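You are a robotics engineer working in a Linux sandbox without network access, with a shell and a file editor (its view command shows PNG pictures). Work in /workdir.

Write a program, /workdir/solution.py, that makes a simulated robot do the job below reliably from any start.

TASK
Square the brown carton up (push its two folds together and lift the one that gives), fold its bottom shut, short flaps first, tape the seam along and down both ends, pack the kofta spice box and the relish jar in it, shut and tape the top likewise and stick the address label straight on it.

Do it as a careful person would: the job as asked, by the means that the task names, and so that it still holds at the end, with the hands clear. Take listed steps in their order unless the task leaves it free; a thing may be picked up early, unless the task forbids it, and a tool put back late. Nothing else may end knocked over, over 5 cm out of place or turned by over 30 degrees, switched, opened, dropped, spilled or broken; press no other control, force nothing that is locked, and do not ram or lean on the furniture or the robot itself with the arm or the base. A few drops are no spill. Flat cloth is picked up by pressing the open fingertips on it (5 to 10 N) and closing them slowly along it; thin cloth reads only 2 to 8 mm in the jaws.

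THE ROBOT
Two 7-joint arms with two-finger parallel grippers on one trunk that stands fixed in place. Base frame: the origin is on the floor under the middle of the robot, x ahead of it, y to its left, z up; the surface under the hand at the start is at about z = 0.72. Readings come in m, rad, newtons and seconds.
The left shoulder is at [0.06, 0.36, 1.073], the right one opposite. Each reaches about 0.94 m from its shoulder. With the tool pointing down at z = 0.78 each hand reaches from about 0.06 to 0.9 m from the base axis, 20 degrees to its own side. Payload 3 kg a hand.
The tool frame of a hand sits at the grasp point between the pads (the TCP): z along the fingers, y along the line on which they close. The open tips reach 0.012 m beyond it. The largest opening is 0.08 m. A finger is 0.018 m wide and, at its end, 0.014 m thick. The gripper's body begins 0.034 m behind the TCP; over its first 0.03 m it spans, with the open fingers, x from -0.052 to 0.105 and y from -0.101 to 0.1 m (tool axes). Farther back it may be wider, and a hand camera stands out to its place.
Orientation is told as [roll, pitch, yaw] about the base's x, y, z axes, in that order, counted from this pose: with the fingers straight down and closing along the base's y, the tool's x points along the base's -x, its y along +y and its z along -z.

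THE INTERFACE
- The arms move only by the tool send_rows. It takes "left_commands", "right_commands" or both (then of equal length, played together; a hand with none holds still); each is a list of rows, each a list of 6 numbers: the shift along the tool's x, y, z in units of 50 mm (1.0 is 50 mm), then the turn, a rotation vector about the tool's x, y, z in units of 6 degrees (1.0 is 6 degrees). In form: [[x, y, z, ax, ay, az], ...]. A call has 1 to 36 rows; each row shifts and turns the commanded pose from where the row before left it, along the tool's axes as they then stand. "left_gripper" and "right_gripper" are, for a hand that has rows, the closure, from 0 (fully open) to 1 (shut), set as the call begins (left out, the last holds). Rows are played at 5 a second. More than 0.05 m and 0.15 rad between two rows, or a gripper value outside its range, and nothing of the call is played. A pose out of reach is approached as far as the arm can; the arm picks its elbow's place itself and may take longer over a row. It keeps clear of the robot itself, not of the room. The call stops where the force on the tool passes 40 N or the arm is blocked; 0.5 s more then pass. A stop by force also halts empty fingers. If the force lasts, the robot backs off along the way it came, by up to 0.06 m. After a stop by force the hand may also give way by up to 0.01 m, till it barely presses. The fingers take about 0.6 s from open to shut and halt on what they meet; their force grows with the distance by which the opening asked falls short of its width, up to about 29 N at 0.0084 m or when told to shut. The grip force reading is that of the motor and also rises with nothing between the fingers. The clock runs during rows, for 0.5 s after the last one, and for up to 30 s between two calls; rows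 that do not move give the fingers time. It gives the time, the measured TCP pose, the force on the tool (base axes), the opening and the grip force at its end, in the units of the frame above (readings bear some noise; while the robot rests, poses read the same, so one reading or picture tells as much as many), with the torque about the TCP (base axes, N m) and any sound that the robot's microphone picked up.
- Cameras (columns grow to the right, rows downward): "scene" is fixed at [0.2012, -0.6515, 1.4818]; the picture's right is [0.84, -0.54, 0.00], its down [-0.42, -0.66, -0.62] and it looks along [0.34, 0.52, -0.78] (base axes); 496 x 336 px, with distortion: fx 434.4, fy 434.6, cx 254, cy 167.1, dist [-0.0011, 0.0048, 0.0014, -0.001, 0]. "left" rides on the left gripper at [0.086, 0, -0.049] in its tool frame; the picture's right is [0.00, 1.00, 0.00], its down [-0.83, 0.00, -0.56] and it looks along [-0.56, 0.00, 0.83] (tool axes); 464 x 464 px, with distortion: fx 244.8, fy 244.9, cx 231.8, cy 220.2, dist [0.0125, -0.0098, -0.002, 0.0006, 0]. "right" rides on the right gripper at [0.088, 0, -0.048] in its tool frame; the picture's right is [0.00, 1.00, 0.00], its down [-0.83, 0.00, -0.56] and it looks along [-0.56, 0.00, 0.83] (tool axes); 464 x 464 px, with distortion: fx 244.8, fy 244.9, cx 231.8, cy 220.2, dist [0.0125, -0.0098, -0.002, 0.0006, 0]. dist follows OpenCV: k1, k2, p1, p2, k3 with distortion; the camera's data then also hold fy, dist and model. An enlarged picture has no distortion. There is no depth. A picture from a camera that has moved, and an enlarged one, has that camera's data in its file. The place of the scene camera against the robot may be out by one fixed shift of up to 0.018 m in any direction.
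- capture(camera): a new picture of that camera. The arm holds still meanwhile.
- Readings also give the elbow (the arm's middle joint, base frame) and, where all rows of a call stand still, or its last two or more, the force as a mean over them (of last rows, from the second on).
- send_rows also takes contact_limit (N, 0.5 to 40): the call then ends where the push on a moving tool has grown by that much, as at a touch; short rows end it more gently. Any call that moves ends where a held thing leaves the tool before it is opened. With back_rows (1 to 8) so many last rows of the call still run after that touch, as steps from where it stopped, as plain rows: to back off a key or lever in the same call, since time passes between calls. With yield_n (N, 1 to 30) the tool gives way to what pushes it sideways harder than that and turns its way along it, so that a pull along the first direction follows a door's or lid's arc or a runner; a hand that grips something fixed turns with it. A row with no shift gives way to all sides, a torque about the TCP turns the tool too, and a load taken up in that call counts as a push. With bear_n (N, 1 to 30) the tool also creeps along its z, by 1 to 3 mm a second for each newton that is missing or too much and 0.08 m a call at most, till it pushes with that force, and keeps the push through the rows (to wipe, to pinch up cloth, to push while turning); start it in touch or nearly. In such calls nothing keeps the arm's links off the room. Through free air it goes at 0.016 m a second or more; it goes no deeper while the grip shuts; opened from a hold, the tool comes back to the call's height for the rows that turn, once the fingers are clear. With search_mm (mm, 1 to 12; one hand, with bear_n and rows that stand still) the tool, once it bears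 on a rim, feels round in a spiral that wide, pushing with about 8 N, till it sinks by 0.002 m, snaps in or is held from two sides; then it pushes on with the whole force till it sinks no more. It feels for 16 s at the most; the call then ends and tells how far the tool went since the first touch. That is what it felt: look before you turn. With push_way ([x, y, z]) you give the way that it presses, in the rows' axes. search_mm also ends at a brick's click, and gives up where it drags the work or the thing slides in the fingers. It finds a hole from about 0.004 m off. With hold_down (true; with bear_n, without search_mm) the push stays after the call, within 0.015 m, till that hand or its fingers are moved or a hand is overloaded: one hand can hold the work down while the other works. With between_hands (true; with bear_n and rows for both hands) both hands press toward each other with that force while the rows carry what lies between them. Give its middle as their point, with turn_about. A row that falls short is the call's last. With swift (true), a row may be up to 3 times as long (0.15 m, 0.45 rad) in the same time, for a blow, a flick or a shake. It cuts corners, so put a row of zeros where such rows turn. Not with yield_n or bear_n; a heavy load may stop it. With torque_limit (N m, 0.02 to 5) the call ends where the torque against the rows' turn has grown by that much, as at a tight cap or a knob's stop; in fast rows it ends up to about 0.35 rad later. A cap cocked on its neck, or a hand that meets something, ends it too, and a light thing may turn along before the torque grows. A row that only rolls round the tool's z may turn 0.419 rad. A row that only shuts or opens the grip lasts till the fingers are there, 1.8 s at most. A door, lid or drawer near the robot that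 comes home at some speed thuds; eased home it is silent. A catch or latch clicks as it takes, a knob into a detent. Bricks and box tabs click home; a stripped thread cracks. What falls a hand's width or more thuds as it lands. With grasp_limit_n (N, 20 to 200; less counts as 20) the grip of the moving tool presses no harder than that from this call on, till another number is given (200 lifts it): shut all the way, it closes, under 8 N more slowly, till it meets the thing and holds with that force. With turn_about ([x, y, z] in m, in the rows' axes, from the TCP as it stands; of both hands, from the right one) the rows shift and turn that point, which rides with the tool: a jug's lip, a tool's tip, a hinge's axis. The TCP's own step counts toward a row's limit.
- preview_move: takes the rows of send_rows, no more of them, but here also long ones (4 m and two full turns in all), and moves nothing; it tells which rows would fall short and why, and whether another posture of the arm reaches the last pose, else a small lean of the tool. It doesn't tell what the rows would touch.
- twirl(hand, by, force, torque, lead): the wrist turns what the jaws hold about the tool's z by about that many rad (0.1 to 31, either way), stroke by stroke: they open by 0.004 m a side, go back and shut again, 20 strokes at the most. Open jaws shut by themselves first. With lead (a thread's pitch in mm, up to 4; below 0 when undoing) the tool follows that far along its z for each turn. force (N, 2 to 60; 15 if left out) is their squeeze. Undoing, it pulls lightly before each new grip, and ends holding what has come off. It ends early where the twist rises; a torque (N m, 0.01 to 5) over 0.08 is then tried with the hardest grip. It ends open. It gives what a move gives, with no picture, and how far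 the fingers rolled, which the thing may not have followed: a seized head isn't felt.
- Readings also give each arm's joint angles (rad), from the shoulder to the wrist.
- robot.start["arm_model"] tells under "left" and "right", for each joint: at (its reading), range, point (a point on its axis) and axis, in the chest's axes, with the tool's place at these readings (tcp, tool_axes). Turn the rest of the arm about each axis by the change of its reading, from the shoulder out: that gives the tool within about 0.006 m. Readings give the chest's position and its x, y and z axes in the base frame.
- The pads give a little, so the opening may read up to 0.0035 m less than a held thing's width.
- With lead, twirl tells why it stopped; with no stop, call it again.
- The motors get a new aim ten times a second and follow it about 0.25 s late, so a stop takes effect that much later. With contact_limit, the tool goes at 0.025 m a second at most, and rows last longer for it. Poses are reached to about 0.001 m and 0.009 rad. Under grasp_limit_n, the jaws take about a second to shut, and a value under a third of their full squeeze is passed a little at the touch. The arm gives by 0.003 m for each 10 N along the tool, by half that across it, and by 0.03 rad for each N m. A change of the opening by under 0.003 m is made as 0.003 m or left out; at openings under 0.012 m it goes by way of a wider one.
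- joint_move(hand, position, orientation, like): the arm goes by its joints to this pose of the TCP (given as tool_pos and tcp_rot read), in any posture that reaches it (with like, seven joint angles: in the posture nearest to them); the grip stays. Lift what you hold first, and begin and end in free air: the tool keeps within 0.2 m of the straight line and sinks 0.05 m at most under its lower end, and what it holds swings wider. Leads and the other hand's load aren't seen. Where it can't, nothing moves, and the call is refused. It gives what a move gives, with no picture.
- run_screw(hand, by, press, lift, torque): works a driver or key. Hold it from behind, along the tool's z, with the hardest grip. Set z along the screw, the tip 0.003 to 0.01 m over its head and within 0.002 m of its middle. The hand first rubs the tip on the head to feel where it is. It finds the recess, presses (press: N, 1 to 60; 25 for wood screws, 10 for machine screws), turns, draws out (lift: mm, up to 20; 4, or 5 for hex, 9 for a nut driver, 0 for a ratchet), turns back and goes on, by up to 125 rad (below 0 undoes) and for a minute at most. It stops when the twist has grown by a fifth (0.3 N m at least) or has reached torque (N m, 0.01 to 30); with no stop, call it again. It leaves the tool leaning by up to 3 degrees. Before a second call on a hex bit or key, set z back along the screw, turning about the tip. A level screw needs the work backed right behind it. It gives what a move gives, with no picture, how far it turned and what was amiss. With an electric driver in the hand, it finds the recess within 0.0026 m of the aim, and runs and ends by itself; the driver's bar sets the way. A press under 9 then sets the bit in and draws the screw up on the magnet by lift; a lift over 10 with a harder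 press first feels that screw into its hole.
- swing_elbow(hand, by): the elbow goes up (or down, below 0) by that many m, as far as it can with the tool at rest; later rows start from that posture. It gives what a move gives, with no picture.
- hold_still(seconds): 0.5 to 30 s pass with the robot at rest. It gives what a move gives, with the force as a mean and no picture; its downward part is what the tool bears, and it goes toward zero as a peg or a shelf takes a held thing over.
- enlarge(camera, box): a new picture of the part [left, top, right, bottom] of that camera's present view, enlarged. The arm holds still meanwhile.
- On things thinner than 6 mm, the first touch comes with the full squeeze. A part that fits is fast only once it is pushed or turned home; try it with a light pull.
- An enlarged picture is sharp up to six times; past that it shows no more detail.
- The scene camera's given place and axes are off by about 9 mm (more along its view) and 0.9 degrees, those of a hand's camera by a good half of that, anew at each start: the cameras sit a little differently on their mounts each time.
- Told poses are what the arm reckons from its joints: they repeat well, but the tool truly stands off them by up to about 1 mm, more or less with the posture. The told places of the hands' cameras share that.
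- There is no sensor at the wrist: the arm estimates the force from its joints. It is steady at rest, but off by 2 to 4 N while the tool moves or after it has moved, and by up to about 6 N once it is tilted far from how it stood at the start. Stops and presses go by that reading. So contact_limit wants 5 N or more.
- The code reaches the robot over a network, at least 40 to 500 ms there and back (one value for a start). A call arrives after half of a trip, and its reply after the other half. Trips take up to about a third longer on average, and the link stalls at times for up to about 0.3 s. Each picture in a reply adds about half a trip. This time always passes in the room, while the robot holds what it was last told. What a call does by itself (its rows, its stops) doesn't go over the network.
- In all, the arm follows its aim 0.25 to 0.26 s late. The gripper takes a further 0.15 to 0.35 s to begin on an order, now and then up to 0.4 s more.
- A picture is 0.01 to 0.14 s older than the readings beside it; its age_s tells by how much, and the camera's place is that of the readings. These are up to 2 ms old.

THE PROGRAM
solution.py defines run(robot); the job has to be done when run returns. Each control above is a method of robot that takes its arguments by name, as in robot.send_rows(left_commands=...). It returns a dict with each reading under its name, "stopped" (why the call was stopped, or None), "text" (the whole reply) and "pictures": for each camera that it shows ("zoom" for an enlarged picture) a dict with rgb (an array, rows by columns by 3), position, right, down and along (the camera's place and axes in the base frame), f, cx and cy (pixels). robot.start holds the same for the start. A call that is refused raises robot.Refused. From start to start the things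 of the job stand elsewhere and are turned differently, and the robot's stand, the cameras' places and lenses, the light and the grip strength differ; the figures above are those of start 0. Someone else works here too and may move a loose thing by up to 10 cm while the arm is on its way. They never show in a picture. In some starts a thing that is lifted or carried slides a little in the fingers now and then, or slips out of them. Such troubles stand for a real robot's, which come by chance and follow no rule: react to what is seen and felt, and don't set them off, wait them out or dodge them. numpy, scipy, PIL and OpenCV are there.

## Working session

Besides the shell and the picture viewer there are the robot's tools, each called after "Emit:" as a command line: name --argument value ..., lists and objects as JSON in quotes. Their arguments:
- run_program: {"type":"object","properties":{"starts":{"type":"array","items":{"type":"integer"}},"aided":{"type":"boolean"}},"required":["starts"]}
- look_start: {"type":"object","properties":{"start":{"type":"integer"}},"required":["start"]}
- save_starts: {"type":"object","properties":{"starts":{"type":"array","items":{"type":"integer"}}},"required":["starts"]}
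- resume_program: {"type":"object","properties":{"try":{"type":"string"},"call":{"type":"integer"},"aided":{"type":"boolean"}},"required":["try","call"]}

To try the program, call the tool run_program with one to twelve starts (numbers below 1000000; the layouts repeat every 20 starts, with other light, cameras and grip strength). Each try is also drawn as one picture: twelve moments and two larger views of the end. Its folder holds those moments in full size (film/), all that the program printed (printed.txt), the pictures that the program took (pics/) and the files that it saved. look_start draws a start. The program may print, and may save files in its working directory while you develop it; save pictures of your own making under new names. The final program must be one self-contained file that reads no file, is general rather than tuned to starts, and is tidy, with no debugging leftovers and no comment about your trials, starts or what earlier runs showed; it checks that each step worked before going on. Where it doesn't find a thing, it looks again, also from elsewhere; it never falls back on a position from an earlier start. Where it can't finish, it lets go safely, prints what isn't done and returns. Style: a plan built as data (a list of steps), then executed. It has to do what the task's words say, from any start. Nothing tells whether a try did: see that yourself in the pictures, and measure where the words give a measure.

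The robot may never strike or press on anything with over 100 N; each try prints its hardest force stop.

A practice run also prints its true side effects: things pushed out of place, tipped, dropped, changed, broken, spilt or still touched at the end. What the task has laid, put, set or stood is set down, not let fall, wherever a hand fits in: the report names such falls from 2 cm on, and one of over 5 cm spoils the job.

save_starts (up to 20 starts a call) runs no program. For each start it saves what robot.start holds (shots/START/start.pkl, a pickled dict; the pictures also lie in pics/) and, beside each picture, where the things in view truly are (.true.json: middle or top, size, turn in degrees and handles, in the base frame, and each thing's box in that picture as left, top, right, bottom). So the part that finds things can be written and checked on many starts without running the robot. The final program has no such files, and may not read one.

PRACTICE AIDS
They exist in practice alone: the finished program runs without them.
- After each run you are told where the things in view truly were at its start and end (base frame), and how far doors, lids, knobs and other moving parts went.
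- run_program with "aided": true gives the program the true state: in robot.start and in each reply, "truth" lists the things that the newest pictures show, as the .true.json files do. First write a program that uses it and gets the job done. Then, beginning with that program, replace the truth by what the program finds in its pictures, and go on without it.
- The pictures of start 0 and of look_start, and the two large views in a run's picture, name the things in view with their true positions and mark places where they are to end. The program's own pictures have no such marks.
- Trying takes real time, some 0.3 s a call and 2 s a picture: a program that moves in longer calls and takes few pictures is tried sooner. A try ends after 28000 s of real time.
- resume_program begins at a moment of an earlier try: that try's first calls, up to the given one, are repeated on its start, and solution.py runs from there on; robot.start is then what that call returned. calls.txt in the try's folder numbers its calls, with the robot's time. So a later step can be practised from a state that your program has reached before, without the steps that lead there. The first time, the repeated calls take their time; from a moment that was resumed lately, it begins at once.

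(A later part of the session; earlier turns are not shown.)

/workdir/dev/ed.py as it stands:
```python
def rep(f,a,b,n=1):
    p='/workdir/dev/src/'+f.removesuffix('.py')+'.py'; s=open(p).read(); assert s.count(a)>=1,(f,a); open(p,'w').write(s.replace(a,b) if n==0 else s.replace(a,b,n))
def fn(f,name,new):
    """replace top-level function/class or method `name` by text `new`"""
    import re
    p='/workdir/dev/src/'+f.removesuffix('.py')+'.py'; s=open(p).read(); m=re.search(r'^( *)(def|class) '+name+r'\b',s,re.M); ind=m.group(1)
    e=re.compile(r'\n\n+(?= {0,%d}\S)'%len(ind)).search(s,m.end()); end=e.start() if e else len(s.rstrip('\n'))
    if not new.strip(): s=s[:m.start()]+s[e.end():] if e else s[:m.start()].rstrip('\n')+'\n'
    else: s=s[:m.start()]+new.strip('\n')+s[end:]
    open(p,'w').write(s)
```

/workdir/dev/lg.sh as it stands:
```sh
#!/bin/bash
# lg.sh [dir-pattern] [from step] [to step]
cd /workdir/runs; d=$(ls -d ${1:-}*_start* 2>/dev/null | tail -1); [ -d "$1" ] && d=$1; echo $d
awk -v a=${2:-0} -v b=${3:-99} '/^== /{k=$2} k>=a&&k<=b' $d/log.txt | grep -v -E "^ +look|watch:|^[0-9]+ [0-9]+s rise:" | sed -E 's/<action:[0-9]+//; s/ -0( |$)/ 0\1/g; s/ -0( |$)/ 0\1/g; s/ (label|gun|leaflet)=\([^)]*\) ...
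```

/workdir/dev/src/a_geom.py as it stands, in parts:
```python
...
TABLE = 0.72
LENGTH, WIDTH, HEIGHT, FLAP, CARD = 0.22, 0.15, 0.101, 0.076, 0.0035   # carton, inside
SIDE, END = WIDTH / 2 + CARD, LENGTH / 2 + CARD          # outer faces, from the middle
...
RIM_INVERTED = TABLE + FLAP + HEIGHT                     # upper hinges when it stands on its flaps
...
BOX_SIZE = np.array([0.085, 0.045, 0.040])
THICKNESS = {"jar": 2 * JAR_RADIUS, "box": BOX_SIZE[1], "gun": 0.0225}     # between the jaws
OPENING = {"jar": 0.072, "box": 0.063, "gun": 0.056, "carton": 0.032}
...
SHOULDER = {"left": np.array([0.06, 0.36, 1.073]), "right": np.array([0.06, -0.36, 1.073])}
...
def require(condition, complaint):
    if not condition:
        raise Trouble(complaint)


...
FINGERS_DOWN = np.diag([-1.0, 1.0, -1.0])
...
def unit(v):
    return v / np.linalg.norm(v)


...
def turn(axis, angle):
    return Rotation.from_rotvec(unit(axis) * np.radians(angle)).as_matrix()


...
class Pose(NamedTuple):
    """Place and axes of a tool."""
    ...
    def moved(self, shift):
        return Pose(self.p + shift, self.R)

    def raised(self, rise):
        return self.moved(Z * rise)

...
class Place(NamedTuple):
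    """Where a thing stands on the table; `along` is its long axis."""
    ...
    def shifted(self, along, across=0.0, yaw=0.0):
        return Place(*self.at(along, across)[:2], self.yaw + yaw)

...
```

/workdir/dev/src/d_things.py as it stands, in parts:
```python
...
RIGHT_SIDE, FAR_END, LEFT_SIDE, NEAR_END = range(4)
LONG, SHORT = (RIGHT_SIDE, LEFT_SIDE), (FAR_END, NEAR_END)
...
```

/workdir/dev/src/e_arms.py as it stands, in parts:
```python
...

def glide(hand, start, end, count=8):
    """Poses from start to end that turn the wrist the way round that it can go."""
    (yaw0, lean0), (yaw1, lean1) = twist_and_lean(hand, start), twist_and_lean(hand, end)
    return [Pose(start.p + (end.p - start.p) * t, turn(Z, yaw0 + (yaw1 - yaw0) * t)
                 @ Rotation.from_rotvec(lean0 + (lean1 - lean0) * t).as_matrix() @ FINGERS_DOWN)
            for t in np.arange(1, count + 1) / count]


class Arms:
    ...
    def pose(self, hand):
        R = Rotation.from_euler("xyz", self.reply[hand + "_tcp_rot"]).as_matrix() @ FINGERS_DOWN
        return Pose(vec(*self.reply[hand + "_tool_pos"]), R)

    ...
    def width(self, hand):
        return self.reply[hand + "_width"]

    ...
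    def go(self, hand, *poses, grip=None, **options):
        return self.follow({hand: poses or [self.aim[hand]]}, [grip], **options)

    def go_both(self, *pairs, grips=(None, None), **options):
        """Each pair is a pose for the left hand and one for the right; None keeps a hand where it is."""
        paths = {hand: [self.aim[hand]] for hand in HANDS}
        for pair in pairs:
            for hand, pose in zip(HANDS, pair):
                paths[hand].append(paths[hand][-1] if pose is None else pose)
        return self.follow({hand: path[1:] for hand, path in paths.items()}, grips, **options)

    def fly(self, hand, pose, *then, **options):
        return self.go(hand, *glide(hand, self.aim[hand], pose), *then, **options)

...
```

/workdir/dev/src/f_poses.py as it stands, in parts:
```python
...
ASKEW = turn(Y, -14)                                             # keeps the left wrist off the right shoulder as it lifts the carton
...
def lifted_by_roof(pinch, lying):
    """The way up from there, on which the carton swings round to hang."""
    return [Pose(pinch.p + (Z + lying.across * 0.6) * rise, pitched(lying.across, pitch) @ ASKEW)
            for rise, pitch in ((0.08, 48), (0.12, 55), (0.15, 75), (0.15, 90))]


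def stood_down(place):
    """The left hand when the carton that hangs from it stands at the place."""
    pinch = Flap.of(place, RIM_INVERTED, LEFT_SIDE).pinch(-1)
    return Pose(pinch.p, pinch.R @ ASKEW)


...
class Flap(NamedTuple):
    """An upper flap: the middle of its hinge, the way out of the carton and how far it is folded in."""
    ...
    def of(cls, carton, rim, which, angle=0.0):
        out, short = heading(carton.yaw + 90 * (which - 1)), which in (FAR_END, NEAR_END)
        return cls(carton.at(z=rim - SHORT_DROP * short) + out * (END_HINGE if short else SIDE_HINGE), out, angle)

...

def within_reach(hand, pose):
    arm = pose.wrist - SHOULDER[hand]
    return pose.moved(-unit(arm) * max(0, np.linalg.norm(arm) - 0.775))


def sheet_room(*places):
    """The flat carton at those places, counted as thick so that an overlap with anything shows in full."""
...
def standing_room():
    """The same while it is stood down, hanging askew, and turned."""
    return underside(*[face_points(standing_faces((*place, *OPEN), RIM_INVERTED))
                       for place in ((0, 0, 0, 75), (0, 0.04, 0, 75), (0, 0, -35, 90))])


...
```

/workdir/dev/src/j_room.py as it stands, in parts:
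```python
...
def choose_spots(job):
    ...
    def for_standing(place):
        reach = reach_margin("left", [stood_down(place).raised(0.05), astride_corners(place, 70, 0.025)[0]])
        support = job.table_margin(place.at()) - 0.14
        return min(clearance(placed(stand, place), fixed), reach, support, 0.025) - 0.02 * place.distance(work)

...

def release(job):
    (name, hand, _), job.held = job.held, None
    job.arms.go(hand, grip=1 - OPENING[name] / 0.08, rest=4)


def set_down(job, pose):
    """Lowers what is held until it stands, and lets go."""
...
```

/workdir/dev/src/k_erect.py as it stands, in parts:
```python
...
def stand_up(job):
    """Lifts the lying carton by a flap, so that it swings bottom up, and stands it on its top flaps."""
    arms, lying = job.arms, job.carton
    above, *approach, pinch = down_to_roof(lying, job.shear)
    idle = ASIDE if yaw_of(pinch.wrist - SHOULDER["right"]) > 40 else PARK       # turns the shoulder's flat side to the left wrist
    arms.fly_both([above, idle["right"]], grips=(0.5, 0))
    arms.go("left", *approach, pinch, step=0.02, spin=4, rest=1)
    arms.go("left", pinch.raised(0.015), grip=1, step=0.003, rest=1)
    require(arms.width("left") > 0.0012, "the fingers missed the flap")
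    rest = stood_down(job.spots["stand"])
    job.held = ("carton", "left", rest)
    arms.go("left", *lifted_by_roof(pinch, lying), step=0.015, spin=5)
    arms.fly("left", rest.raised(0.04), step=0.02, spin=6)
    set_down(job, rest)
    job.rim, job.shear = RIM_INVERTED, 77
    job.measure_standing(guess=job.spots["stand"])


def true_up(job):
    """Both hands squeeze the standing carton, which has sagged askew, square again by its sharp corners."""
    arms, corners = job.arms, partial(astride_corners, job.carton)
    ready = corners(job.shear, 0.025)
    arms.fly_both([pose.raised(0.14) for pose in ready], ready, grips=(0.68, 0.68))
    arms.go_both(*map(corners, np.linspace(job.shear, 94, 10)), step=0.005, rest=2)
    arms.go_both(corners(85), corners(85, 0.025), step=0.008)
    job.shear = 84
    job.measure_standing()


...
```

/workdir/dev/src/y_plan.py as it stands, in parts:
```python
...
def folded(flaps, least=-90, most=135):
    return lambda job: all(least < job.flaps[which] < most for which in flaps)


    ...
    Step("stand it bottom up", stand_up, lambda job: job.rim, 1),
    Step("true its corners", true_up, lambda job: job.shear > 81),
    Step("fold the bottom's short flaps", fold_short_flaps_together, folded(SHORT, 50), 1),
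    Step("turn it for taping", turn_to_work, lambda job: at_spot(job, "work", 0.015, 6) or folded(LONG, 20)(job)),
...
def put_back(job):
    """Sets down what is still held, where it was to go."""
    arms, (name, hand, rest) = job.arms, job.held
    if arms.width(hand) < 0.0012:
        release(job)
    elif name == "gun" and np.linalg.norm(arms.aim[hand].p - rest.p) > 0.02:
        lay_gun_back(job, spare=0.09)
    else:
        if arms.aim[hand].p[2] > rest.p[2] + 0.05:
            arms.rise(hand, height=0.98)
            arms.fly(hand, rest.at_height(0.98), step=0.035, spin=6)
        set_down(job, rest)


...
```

```bash
cd /workdir/dev; cat > /tmp/e.py <<'EOF'
from ed import *
fn('f_poses','stood_down','''def stood_down(place, tilt=0.0):
    """The left hand when the carton that hangs from it, askew and tilted, has its lowest edge where it is to stand."""
    pinch = Flap.of(place.shifted(0.02), RIM_INVERTED, LEFT_SIDE).pinch(-1)
    wall = place.across * 2 * SIDE + Z * (RIM_INVERTED - TABLE)
    return Pose(pinch.p + turn(place.along, tilt) @ wall - wall, pinch.R @ ASKEW)
''')
rep('k_erect',"""    rest = stood_down(job.spots["stand"])
    job.held = ("carton", "left", rest)
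    arms.go("left", *lifted_by_roof(pinch, lying), step=0.015, spin=5)
    arms.fly("left", rest.raised(0.04), step=0.02, spin=6)
    set_down(job, rest)
""","""    hanging, *righting, rest = [stood_down(job.spots["stand"], tilt) for tilt in (19, 13, 7, 2, 0)]
    job.held = ("carton", "left", rest)
    arms.go("left", *lifted_by_roof(pinch, lying), step=0.015, spin=5)
    arms.fly("left", hanging.raised(0.02), step=0.02, spin=6, rest=2)
    arms.go("left", *[pose.raised(0.002) for pose in (hanging, *righting)], step=0.007)
    set_down(job, rest)
""")
rep('f_poses',"""for place in ((0, 0, 0, 75), (0, 0.04, 0, 75), (0, 0, -35, 90))])""","""for place in ((0, 0, 0, 72), (0, 0.015, 0, 97), (0, 0, -35, 90))])""")
rep('k_erect',"""    arms.go_both(*map(corners, np.linspace(job.shear, 94, 10)), step=0.005, rest=2)
    arms.go_both(corners(85), corners(85, 0.025), step=0.008)
""","""    arms.go_both(*map(corners, np.linspace(job.shear, 97, 10)), step=0.005, rest=2)
    arms.go_both(corners(88), corners(88, 0.025), step=0.008)
""")
rep('y_plan','''true_up, lambda job: job.shear > 81),''','''true_up, lambda job: job.shear > 88.5, tries=6),''')
rep('y_plan','''folded(SHORT, 50), 1),''','''folded(SHORT, 50), 1, 4),''')
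rep('e_arms','''    return [Pose(start.p + (end.p - start.p) * t, turn(Z, yaw0 + (yaw1 - yaw0) * t)
                 @ Rotation.from_rotvec(lean0 + (lean1 - lean0) * t).as_matrix() @ FINGERS_DOWN)
            for t in np.arange(1, count + 1) / count]
''','''    poses = [Pose(start.p + (end.p - start.p) * t, turn(Z, yaw0 + (yaw1 - yaw0) * t)
                  @ Rotation.from_rotvec(lean0 + (lean1 - lean0) * t).as_matrix() @ FINGERS_DOWN)
             for t in np.arange(1, count) / count]
    return [within_reach(hand, pose) for pose in poses] + [end]
''')
rep('f_poses','''def within_reach(hand, pose):
    arm = pose.wrist - SHOULDER[hand]
    return pose.moved(-unit(arm) * max(0, np.linalg.norm(arm) - 0.775))


''','')
rep('e_arms','''def glide(hand''','''def within_reach(hand, pose):
    arm = pose.wrist - SHOULDER[hand]
    return pose.moved(-unit(arm) * max(0, np.linalg.norm(arm) - 0.775))


def glide(hand''')
EOF
PYTHONPATH=. python /tmp/e.py; python - <<'EOF'
from lib import *
for t in (19,10,0): print(stood_down(Place(.56,-.16,-90),t).p)
EOF
cat build.py; python build.py 8 099_start90 4
```

```text
[ 0.5706 -0.18    1.0035]
[ 0.6036 -0.18    0.9866]
[ 0.6368 -0.18    0.962 ]
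"""build.py final | build.py [upto] [try step]"""
import sys,glob,pickle,base64,numpy as np
src=''.join(open(f).read().rstrip('\n')+'\n\n' for f in sorted(glob.glob('/workdir/dev/src/[a-y]_*.py'))).rstrip('\n')+'\n'
a=sys.argv[1:]
if a[:1]!=['final']:
    upto=int(a[0]) if a else 99; first=0; state=''; call=0
    if len(a)>1:
        first=int(a[-1]); call,st=pickle.load(open(f'/workdir/runs/{a[1]}/state{a[2]}.pkl','rb')); state=base64.b64encode(pickle.dumps(st)).decode()
        print('resume',a[1],'call',call)
    m=pickle.load(open('/workdir/shots/1/start.pkl','rb'))['arm_model']
    jr={h:np.array(m[h]['range']).T.tolist() for h in ('left','right')}
    src+=f"\nUPTO={upto}; FIRST={first}; CALL0={call}; STATE={state!r}; SAVE_VIEWS=True; AIDED_LOOK=True; JOINT_RANGES={jr}\n"+open('/workdir/dev/tail.py').read()
    import os
    if os.path.exists('/workdir/dev/extra.py'): src+=open('/workdir/dev/extra.py').read()
compile(src,'solution.py','exec'); open('/workdir/solution.py','w').write(src); print(len(src.split('\n')),'lines')
resume 099_start90 call 80
2123 lines
```

Emit:
resume_program --try "099_start90" --call 80 --aided true

```text
start 90: the program ran to its end; ended at 277 s after 42 calls; force stops 0; side effects: none; picture: runs/100_start90/film.png
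truly, at the start (base frame, m): brown carton middle [0.6, -0.225, 0.722], turned -90.0 degrees; kofta spice box middle [0.516, 0.037, 0.74], turned -58.0 degrees; brown carton inside top [0.555, -0.225, 0.798], turned -90.0 degrees; relish jar middle [0.597, 0.071, 0.752], turned 86.0 degrees; address label middle [0.695, 0.03, 0.795], turned -90.0 degrees; brown carton back bottom flap middle [0.511, -0.375, 0.731], turned to 0.0 degrees (shut 90.0, open 0.0); brown carton right bottom flap middle [0.515, -0.41, 0.724], turned to -0.0 degrees (shut 90.0, open 0.0); brown carton front bottom flap middle [0.511, -0.225, 0.722], turned to 0.0 degrees (shut 90.0, open 0.0); brown carton left bottom flap middle [0.515, -0.19, 0.728], turned to 0.0 degrees (shut 90.0, open 0.0); brown carton back wall middle [0.6, -0.375, 0.731], turned to 178.0 degrees (shut 90.0, open 0.0); brown carton right wall middle [0.6, -0.41, 0.724], turned to 2.0 degrees (shut 90.0, open 0.0); brown carton left wall middle [0.6, -0.19, 0.728], turned to 2.0 degrees (shut 90.0, open 0.0); brown carton back top flap middle [0.689, -0.375, 0.731], turned to 0.0 degrees (shut 90.0, open 0.0); brown carton right top flap middle [0.685, -0.41, 0.724], turned to -0.0 degrees (shut 90.0, open 0.0); brown carton front top flap middle [0.689, -0.225, 0.722], turned to 0.0 degrees (shut 90.0, open 0.0); brown carton left top flap middle [0.685, -0.19, 0.728], turned to 0.0 degrees (shut 90.0, open 0.0)
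truly, at the end (base frame, m): brown carton middle [0.529, -0.087, 0.846], turned -160.0 degrees; kofta spice box middle [0.46, 0.121, 0.74], turned -90.0 degrees; brown carton inside top [0.555, -0.159, 0.891], turned -160.0 degrees; relish jar middle [0.61, 0.18, 0.752], turned 26.0 degrees; address label middle [0.695, 0.03, 0.795], turned -90.0 degrees; brown carton back bottom flap middle [0.574, -0.243, 0.934], turned to -13.2 degrees (shut 90.0, open 0.0); brown carton front bottom flap middle [0.528, -0.086, 0.935], turned to -1.7 degrees (shut 90.0, open 0.0); brown carton right bottom flap middle [0.477, -0.19, 0.912], turned to 60.5 degrees (shut 90.0, open 0.0); brown carton back wall middle [0.571, -0.235, 0.846], turned to 93.9 degrees (shut 90.0, open 0.0); brown carton left bottom flap middle [0.624, -0.132, 0.913], turned to 58.9 degrees (shut 90.0, open 0.0); brown carton right wall middle [0.445, -0.199, 0.846], turned to 86.1 degrees (shut 90.0, open 0.0); brown carton left wall middle [0.655, -0.123, 0.846], turned to 86.1 degrees (shut 90.0, open 0.0); brown carton back top flap middle [0.571, -0.235, 0.758], turned to 0.3 degrees (shut 90.0, open 0.0); brown carton front top flap middle [0.529, -0.087, 0.758], turned to 0.7 degrees (shut 90.0, open 0.0); brown carton right top flap middle [0.445, -0.199, 0.762], turned to -0.0 degrees (shut 90.0, open 0.0); brown carton left top flap middle [0.655, -0.123, 0.762], turned to 0.0 degrees (shut 90.0, open 0.0)
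truly, parts that move: brown carton back bottom flap turns from 90 (shut) to 0 (open) degrees: 0 at the start, -17.9 to 0 on the way, -13.2 at the end; brown carton right bottom flap turns from 90 (shut) to 0 (open) degrees: -0 at the start, -0 to 115.5 on the way, 60.5 at the end; brown carton front bottom flap turns from 90 (shut) to 0 (open) degrees: 0 at the start, -2.4 to 0.3 on the way, -1.7 at the end; brown carton left bottom flap turns from 90 (shut) to 0 (open) degrees: 0 at the start, 0 to 112.5 on the way, 58.9 at the end; brown carton back wall turns from 90 (shut) to 0 (open) degrees: 178 at the start, 45 to 178 on the way, 93.9 at the end; brown carton right wall turns from 90 (shut) to 0 (open) degrees: 2 at the start, 2 to 135 on the way, 86.1 at the end; brown carton left wall turns from 90 (shut) to 0 (open) degrees: 2 at the start, 2 to 135 on the way, 86.1 at the end; brown carton back top flap turns from 90 (shut) to 0 (open) degrees: 0 at the start, 0 to 0.3 on the way, 0.3 at the end
Stopped, as end of the practice. Not done: fold the bottom's long flaps; tape the bottom; turn it upright; spr
```

```bash
cd /workdir/dev; W=230 ./lg.sh 100 4 8
```

```text
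100_start90
== 4 stand it bottom up (call 80)
81 177s stand_up:1498 |L 412 -280 997 F 0 0 -2 w39.7 e11 |R 450 -520 1080 F 0 -1 1 w80.0 e-0 | c 544 -250 722 y-90 t0 w79 b 0 0 0 0 t 0 0 0 0 
82 180s stand_up:1499 |L 434 -280 873 F 0 -1 -2 w39.7 e0 | = 
83 182s stand_up:1500 |L 435 -281 892 F 2 -2 3 w13.9 e-0 | c 544 -247 722 y-90 t0 w78 b 0 0 0 -18 t 0 0 0 0 
84 186s stand_up:1504 |L 524 -279 1023 F 2 -1 -2 w3.2 e16 | c 398 -243 866 y-89 t72 w77 b 0 0 0 -18 t 0 0 1 0 
85 189s stand_up:1505 |L 572 -180 1025 F 0 -2 -3 w3.2 e13 | c 446 -143 868 y-90 t72 w77 b 0 0 0 -18 t 0 0 1 0 
86 193s stand_up:1506 |L 632 -180 972 F 1 -1 1 w3.2 e16 | c 488 -142 845 y-90 t85 w76 b 0 0 0 -6 t 0 0 4 0 
87 194s set_down:1369<stand_up:1507 |L 639 -180 962 F 2 -3 2 w3.2 e16 | c 491 -141 846 y-90 t89 w75 b 0 0 0 -2 t 0 0 4 0 
88 197s release:1359<set_down:1370 |L 638 -179 961 F 0 -2 0 w32.2 e16 | c 488 -140 846 y-90 t90 w75 b 0 0 0 -11 t 0 0 2 0 
   drift left 1.6 0.8 0.7 0.26
   cpu 3s  carton=(0.562,-0.159,-90)[-0,-0,0] jar=(0.610,0.180,0)[0,0] box=(0.460,0.120,90)[-1,-0,0] sh 75 fl -1 0 -10 1 | c 488 -140 846 y-90 t90 w75 b 0 0 0 -11 t 0 0 2 0
== 5 true its corners (call 93)
94 209s true_up:1516 |L 472 -2 875 F 2 0 -1 w25.3 e-4 |R 651 -316 875 F 2 -2 -1 w25.9 e-2 | = 
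95 214s true_up:1517 |L 485 -51 876 F 1 2 -3 w25.4 e-5 |R 638 -267 876 F 2 -3 0 w25.3 e-1 | c 486 -175 846 y-88 t90 w101 b 0 0 0 -11 t 0 0 1 0 
96 216s true_up:1518 |L 469 -19 876 F 2 -1 -3 w25.3 e-4 |R 654 -299 875 F 1 -2 1 w25.1 e-1 | c 485 -163 846 y-89 t90 w92 b 0 0 0 -11 t 0 0 1 0 
   cpu 3s  carton=(0.563,-0.158,-89)[-1,1,0] jar=(0.610,0.180,0)[0,0] box=(0.460,0.120,90)[-1,-0,0] sh 92 fl -1 0 -9 1 | c 485 -163 846 y-89 t90 w92 b 0 0 0 -11 t 0 0 1 0
== 6 fold the bottom's short flaps (call 101)
102 230s fold_short_flaps_together:1533 |L 558 -1 953 F 2 -1 -1 w0.0 e-2 |R 565 -316 953 F 3 -1 0 w0.0 e-2 | = 
103 238s fold_short_flaps_together:1535 |L 559 -71 897 F 1 -3 5 w0.0 e-1 |R 564 -245 895 F 2 0 5 w0.0 e-2 | c 485 -160 846 y-88 t90 w90 b 112 116 0 -13 t 0 0 1 0 
104 240s fold_short_flaps_together:1536 |L 561 -68 940 F 1 -3 -3 w0.0 e-1 |R 563 -249 940 F 0 -1 -1 w0.0 e-2 | c 478 -160 846 y-86 t90 w87 b 61 61 -1 -13 t 0 0 1 0 
105 241s fold_short_flaps_together:1537 |L 560 -18 989 F 2 0 -2 w0.0 e-2 |R 565 -299 990 F 2 -1 -1 w0.0 e-1 | = 
   cpu 3s  carton=(0.556,-0.159,-86)[0,1,-0] jar=(0.610,0.180,0)[0,0] box=(0.460,0.120,90)[-1,-0,0] sh 87 fl -2 60 -11 62 | c 478 -160 846 y-86 t90 w87 b 61 61 -1 -13 t 0 0 1 0
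== 7 turn it for taping (call 110)
111 253s turn_to_work:1547 |L 477 -164 1033 F 2 -1 2 w31.7 e10 |R 450 -520 1080 F 0 0 1 w80.0 e-0 | = 
112 255s turn_to_work:1548 |L 478 -164 963 F 2 -1 0 w31.7 e11 | = 
113 257s turn_to_work:1549 |L 477 -164 963 F 1 -1 0 w3.0 e11 | c 478 -160 846 y-86 t90 w87 b 59 61 -1 -13 t 0 0 1 0 
114 258s turn_to_work:1552 |L 477 -164 993 F 2 -1 -4 w3.0 e10 | c 477 -160 877 y-86 t91 w86 b 59 61 -2 -13 t 0 0 1 0 
115 262s turn_to_work:1553 |L 522 -87 992 F 1 0 0 w3.0 e13 | c 528 -86 876 y-160 t91 w86 b 59 60 -2 -13 t 0 0 1 0 
116 265s set_down:1369<turn_to_work:1554 |L 523 -87 963 F 1 1 5 w3.0 e14 | c 529 -87 847 y-160 t90 w86 b 59 60 -2 -13 t 0 0 1 0 
117 268s release:1359<set_down:1370 |L 524 -87 963 F 0 0 2 w32.2 e14 | c 529 -87 846 y-160 t90 w86 b 59 60 -2 -13 t 0 0 1 0 
   cpu 3s  carton=(0.549,-0.161,20)[-1,-0,0] jar=(0.610,0.180,0)[0,0] box=(0.460,0.120,90)[-1,-0,0] sh 87 fl -14 60 0 30 | c 529 -87 846 y-160 t90 w86 b 59 60 -2 -13 t 0 0 1 0
== 8 fold the bottom's long flaps (call 122)
```

```bash
cd /workdir/dev; W=230 ./lg.sh 099_start91 13 13 | head -32; W=200 ./lg.sh 099_start86 1 1 | sed -n 3,14p; grep -l "held thing left" ../runs/*/log.txt | tr '\n' ' '
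```

```text
099_start91
== 13 pack the relish jar (call 235)
236 524s pack:1736 |L 304 680 1101 F 0 -2 -2 w79.9 e24 | = 
237 528s take:1339<pack:1737 |R 463 177 912 F -2 0 2 w72.0 e12 | = 
   drift right 2.8 -0.5 -0.1 0.38
   fit confirm:1192<take:1341 [0.4603 0.1782 0.    ] 1.00
239 530s take:1343<pack:1737 |R 460 179 833 F -1 0 0 w72.0 e13 | = 
   fit confirm:1192<take:1341 [0.4605 0.1779 0.    ] 0.93
241 533s take:1343<pack:1737 |R 461 178 773 F -3 1 2 w72.0 e14 | = 
242 535s take:1347<pack:1737 |R 461 178 773 F -2 1 3 w51.1 e14 | =  inhand -12 0 17 t0
243 537s pack:1742 |R 460 178 960 F 0 -1 1 w11.5 e11 | = heard: thud STOP stopped in row 8 (right hand): the held thing left the tool; the commanded pose is now the inhand -117 0 172 t0
!! TROUBLE Trouble('stopped in row 8 (right hand): the held thing left the tool; the commanded pose is now the measured one') 772
245 540s put_back:1906<let_go:1916 |R 460 178 980 F -1 1 0 w0.0 e10 | = 
246 542s set_down:1363<put_back:1907 |R 460 178 808 F -1 2 2 w0.0 e13 | =  inhand -32 0 46 t0
247 543s set_down:1365<put_back:1907 |R 460 178 799 F -2 0 2 w0.0 e13 | =  STOP stopped in row 5 (right hand): the force on the tool changed by as much as was asked; the  inhand -27 0 39 t0
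248 546s release:1355<set_down:1366 |R 460 178 799 F -2 1 1 w72.2 e13 | = 
250 552s park:1146<take_stock:1936 |L 399 251 1081 F 2 -2 0 w79.9 e3 |R 453 -518 1082 F -2 1 -1 w72.2 e10 | = 
251 553s take_posture:814<untwist:1153 |L 400 250 1080 F 0 0 0 w79.9 e-0 | = 
252 556s take_posture:814<untwist:1153 |R 450 -520 1080 F -2 2 -1 w72.2 e-0 | = 
   changed area 0.0 cm2
259 573s seek:1183<take_stock:1940 |L 426 100 1096 F 1 -3 -2 w79.9 e-2 |R 450 -520 1080 F -1 1 -2 w79.9 e1 | = 
   cpu 10s  carton=(0.477,-0.147,29)[-2,-1,-0] jar=(0.458,0.178,0)[-2,-1] box=(0.339,0.300,45)[208,386,-74] sh 92 fl -50 1 -50 2 | c 439 -80 772 y29 t90 w88 t 0 1 -50 -50
== 13 pack the relish jar (call 261)
262 577s pack:1736 |L 301 681 1100 F -1 -2 0 w79.9 e24 | = 
263 581s take:1339<pack:1737 |R 458 179 914 F -2 1 2 w72.0 e27 | = 
   drift right 0.1 0.8 2.4 0.41
   fit confirm:1192<take:1341 [0.4589 0.1784 0.    ] 1.00
265 583s take:1343<pack:1737 |R 459 179 832 F -3 -1 1 w72.0 e30 | = 
   fit confirm:1192<take:1341 [0.4591 0.1782 0.    ] 0.95
267 586s take:1343<pack:1737 |R 459 179 772 F -2 0 2 w72.0 e31 | = 
268 588s take:1347<pack:1737 |R 459 179 772 F -2 1 2 w50.9 e31 | =  inhand -10 0 18 t0
269 590s pack:1742 |R 460 177 972 F -3 1 -1 w50.9 e25 | = 
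19 56s relocate:1397<arrange:1422 |L 399 250 1079 F 2 0 1 w80.0 e-10 |R 450 -520 1080 F 0 2 1 w80.0 e3 | = 
20 59s take:1339<relocate:1398 |L 496 28 914 F 2 -1 1 w72.0 e7 | = 
   fit confirm:1192<take:1341 [0.4964 0.0288 0.    ] 1.00
22 61s take:1343<relocate:1398 |L 496 29 835 F 2 2 0 w72.0 e11 | = 
   fit confirm:1192<take:1341 [0.4965 0.029  0.    ] 0.95
24 66s take:1343<relocate:1398 |L 496 29 775 F 1 0 1 w72.0 e13 | = 
25 68s take:1347<relocate:1398 |L 496 29 775 F 1 0 2 w50.8 e13 | =  inhand -2 0 23 t0
26 70s relocate:1403<arrange:1422 |L 496 29 870 F 2 -1 2 w12.0 e10 | =  STOP stopped in row 5 (left hand): the held thing left the tool; the commanded pose is now the  inhand -8 16 117 t0
!! TROUBLE Trouble('stopped in row 5 (left hand): the held thing left the tool; the commanded pose is now the measured one') 772
28 74s put_back:1906<let_go:1916 |L 496 29 980 F 0 1 -1 w0.0 e4 | = 
29 76s set_down:1363<put_back:1907 |L 497 29 810 F 2 1 2 w0.0 e12 | =  inhand -7 16 58 t0
30 79s set_down:1365<put_back:1907 |L 497 29 796 F 2 -2 2 w0.0 e13 | =  STOP stopped in row 8 (left hand): the force on the tool changed by as much as was asked; the c inhand -7 16 44 t0
../runs/077_start21/log.txt ../runs/080_start22/log.txt ../runs/082_start7/log.txt ../runs/085_start7/log.txt ../runs/086_start15/log.txt ../runs/086_start5/log.txt ../runs/087_start5/log.txt ../runs/091_start46/log.txt ../runs/091_start52/log.txt ../runs/098_start67/log.txt ../runs/098_start68/log.txt ../runs/099_start86/log.txt ../runs/099_start91/log.txt 
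```

```bash
cd /workdir/runs; for f in $(grep -l "held thing left" */log.txt); do grep -H -m2 "STOP.*held thing left" $f | sed -E 's/\/log.txt//; s/<[a-z_]+:[0-9]+//; s/\| c .* (heard|STOP)/ \1/; s/stopped in row/row/; s/: the held thing left the tool; the commanded pose is now the//' | cut -c1-170; done; echo; grep -H -o -E "\*(jar|box|gun) [0-9 -]+y-?[0-9]+ t([1-9][0-9]+)" */log.txt | awk -F'[:]' '{print $1,$2}' | sort -u -k1,2 | head -20; echo; ls -d */ | awk -F_ '$1>="077"' | wc -l
```

```text
077_start21:304 671s tape_seam:1402 |R 508 -585 1035 F 0 0 -2 w0.0 e0  STOP row 3 (right hand) inhand 130 147 341 t86
080_start22:181 397s order:713 |R 542 -454 855 F 2 0 -3 w0.0 e-13 | =  STOP row 7 (right hand) inhand -49 -14 94 t0
080_start22:293 671s order:713 |R 545 275 916 F -1 1 0 w0.0 e32 | =  STOP row 4 (right hand) inhand -88 -25 139 t0
082_start7:94 191s relocate:1310 |L 548 119 870 F -1 -2 -1 w0.0 e-1 | =  STOP row 1 (left hand)  inhand 2 25 119 t0
085_start7:26 63s relocate:1318 |L 399 -19 869 F 1 0 -1 w15.6 e7 | =  STOP row 5 (left hand)  inhand 0 -4 117 t0
086_start15:142 275s tape_seam:1568 |R 623 -566 884 F 2 0 -1 w0.0 e-15 | =  STOP row 11 (right hand): the held thing left the tool; the commanded pose is now th inhand -7
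086_start5:191 451s tape_seam:1568 |R 576 -431 859 F 3 1 -1 w0.0 e-4 | =  STOP row 9 (right hand) inhand -36 -59 102 t0
087_start5:168 371s run:2054<<module>:74 |R 576 -429 860 F 2 0 -2 w0.0 e-2 | =  STOP row 7 (right hand) inhand -34 -43 105 t0
091_start46:196 429s pack:1699 |R 492 130 952 F -1 2 -1 w17.9 e5 | = heard: thud STOP row 6 (right hand) inhand -131 -13 167 t0
091_start52:143 312s tape_seam:1596 |R 613 -442 920 F -2 1 4 w0.0 e-14 | =  STOP row 17 (right hand): the held thing left the tool; the commanded pose is now th inhand -1
098_start67:42 92s relocate:1390 |L 402 137 852 F -1 -1 1 w33.7 e0 | =  STOP row 8 (left hand)  inhand -12 -5 112 t0
098_start68:194 455s pack:1728 |R 388 160 952 F 1 1 0 w0.0 e27 tw0.8 | = heard: thud STOP row 8 (right hand) inhand -121 1 174 t0
099_start86:26 70s relocate:1403 |L 496 29 870 F 2 -1 2 w12.0 e10 | =  STOP row 5 (left hand)  inhand -8 16 117 t0
099_start91:243 537s pack:1742 |R 460 178 960 F -0 -1 1 w11.5 e11 | = heard: thud STOP row 8 (right hand) inhand -117 0 172 t0

083_start14/log.txt *gun 664 -119 978 y-152 t90
084_start14/log.txt *gun 624 -137 989 y24 t90

64
```

```bash
cd /workdir/dev; cat > /tmp/e.py <<'EOF'
from ed import *
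rep('y_plan','''    if arms.width(hand) < 0.0012:
        release(job)''','''    if not still_held(job):
        release(job)''')
rep('j_room','''def release(job):''','''def still_held(job):
    name, hand, _ = job.held
    return job.arms.width(hand) > max(THICKNESS[name] - 0.007, 0.0012)


def release(job):''')
rep('a_geom','''"gun": 0.0225}     # between the jaws''','''"gun": 0.0225, "carton": CARD}     # between the jaws''')
rep('k_erect','''    require(arms.width("left") > 0.0012, "the fingers missed the flap")
    hanging, *righting, rest = [stood_down(job.spots["stand"], tilt) for tilt in (19, 13, 7, 2, 0)]
''','''    require(arms.width("left") > 0.0012, "the fingers missed the flap")
    hanging, *righting, rest = [stood_down(job.spots["stand"], tilt) for tilt in (19, 13, 7, 2, 0)]
''')
EOF
PYTHONPATH=. python /tmp/e.py; python build.py; timeout 500 python dry.py nokin 7 10 17 2>&1 | tail -30
```

```text
2128 lines
7 slide 138 sq 16 stand [ 0.46 -0.24] work [ 0.47  -0.235 30.   ] room 20 reach 35 moves 2 pushed 67 t=801s cpu 8 
10 slide 75 sq 16 stand [ 0.56 -0.14] work [ 0.55 -0.16 20.  ] room 22 reach 24 moves 2 pushed 0 t=765s cpu 6 
17 slide 109 sq 15 stand [ 0.48 -0.16] work [ 0.48 -0.16 30.  ] room 23 reach 29 moves 2 pushed 30 t=790s cpu 8 
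```

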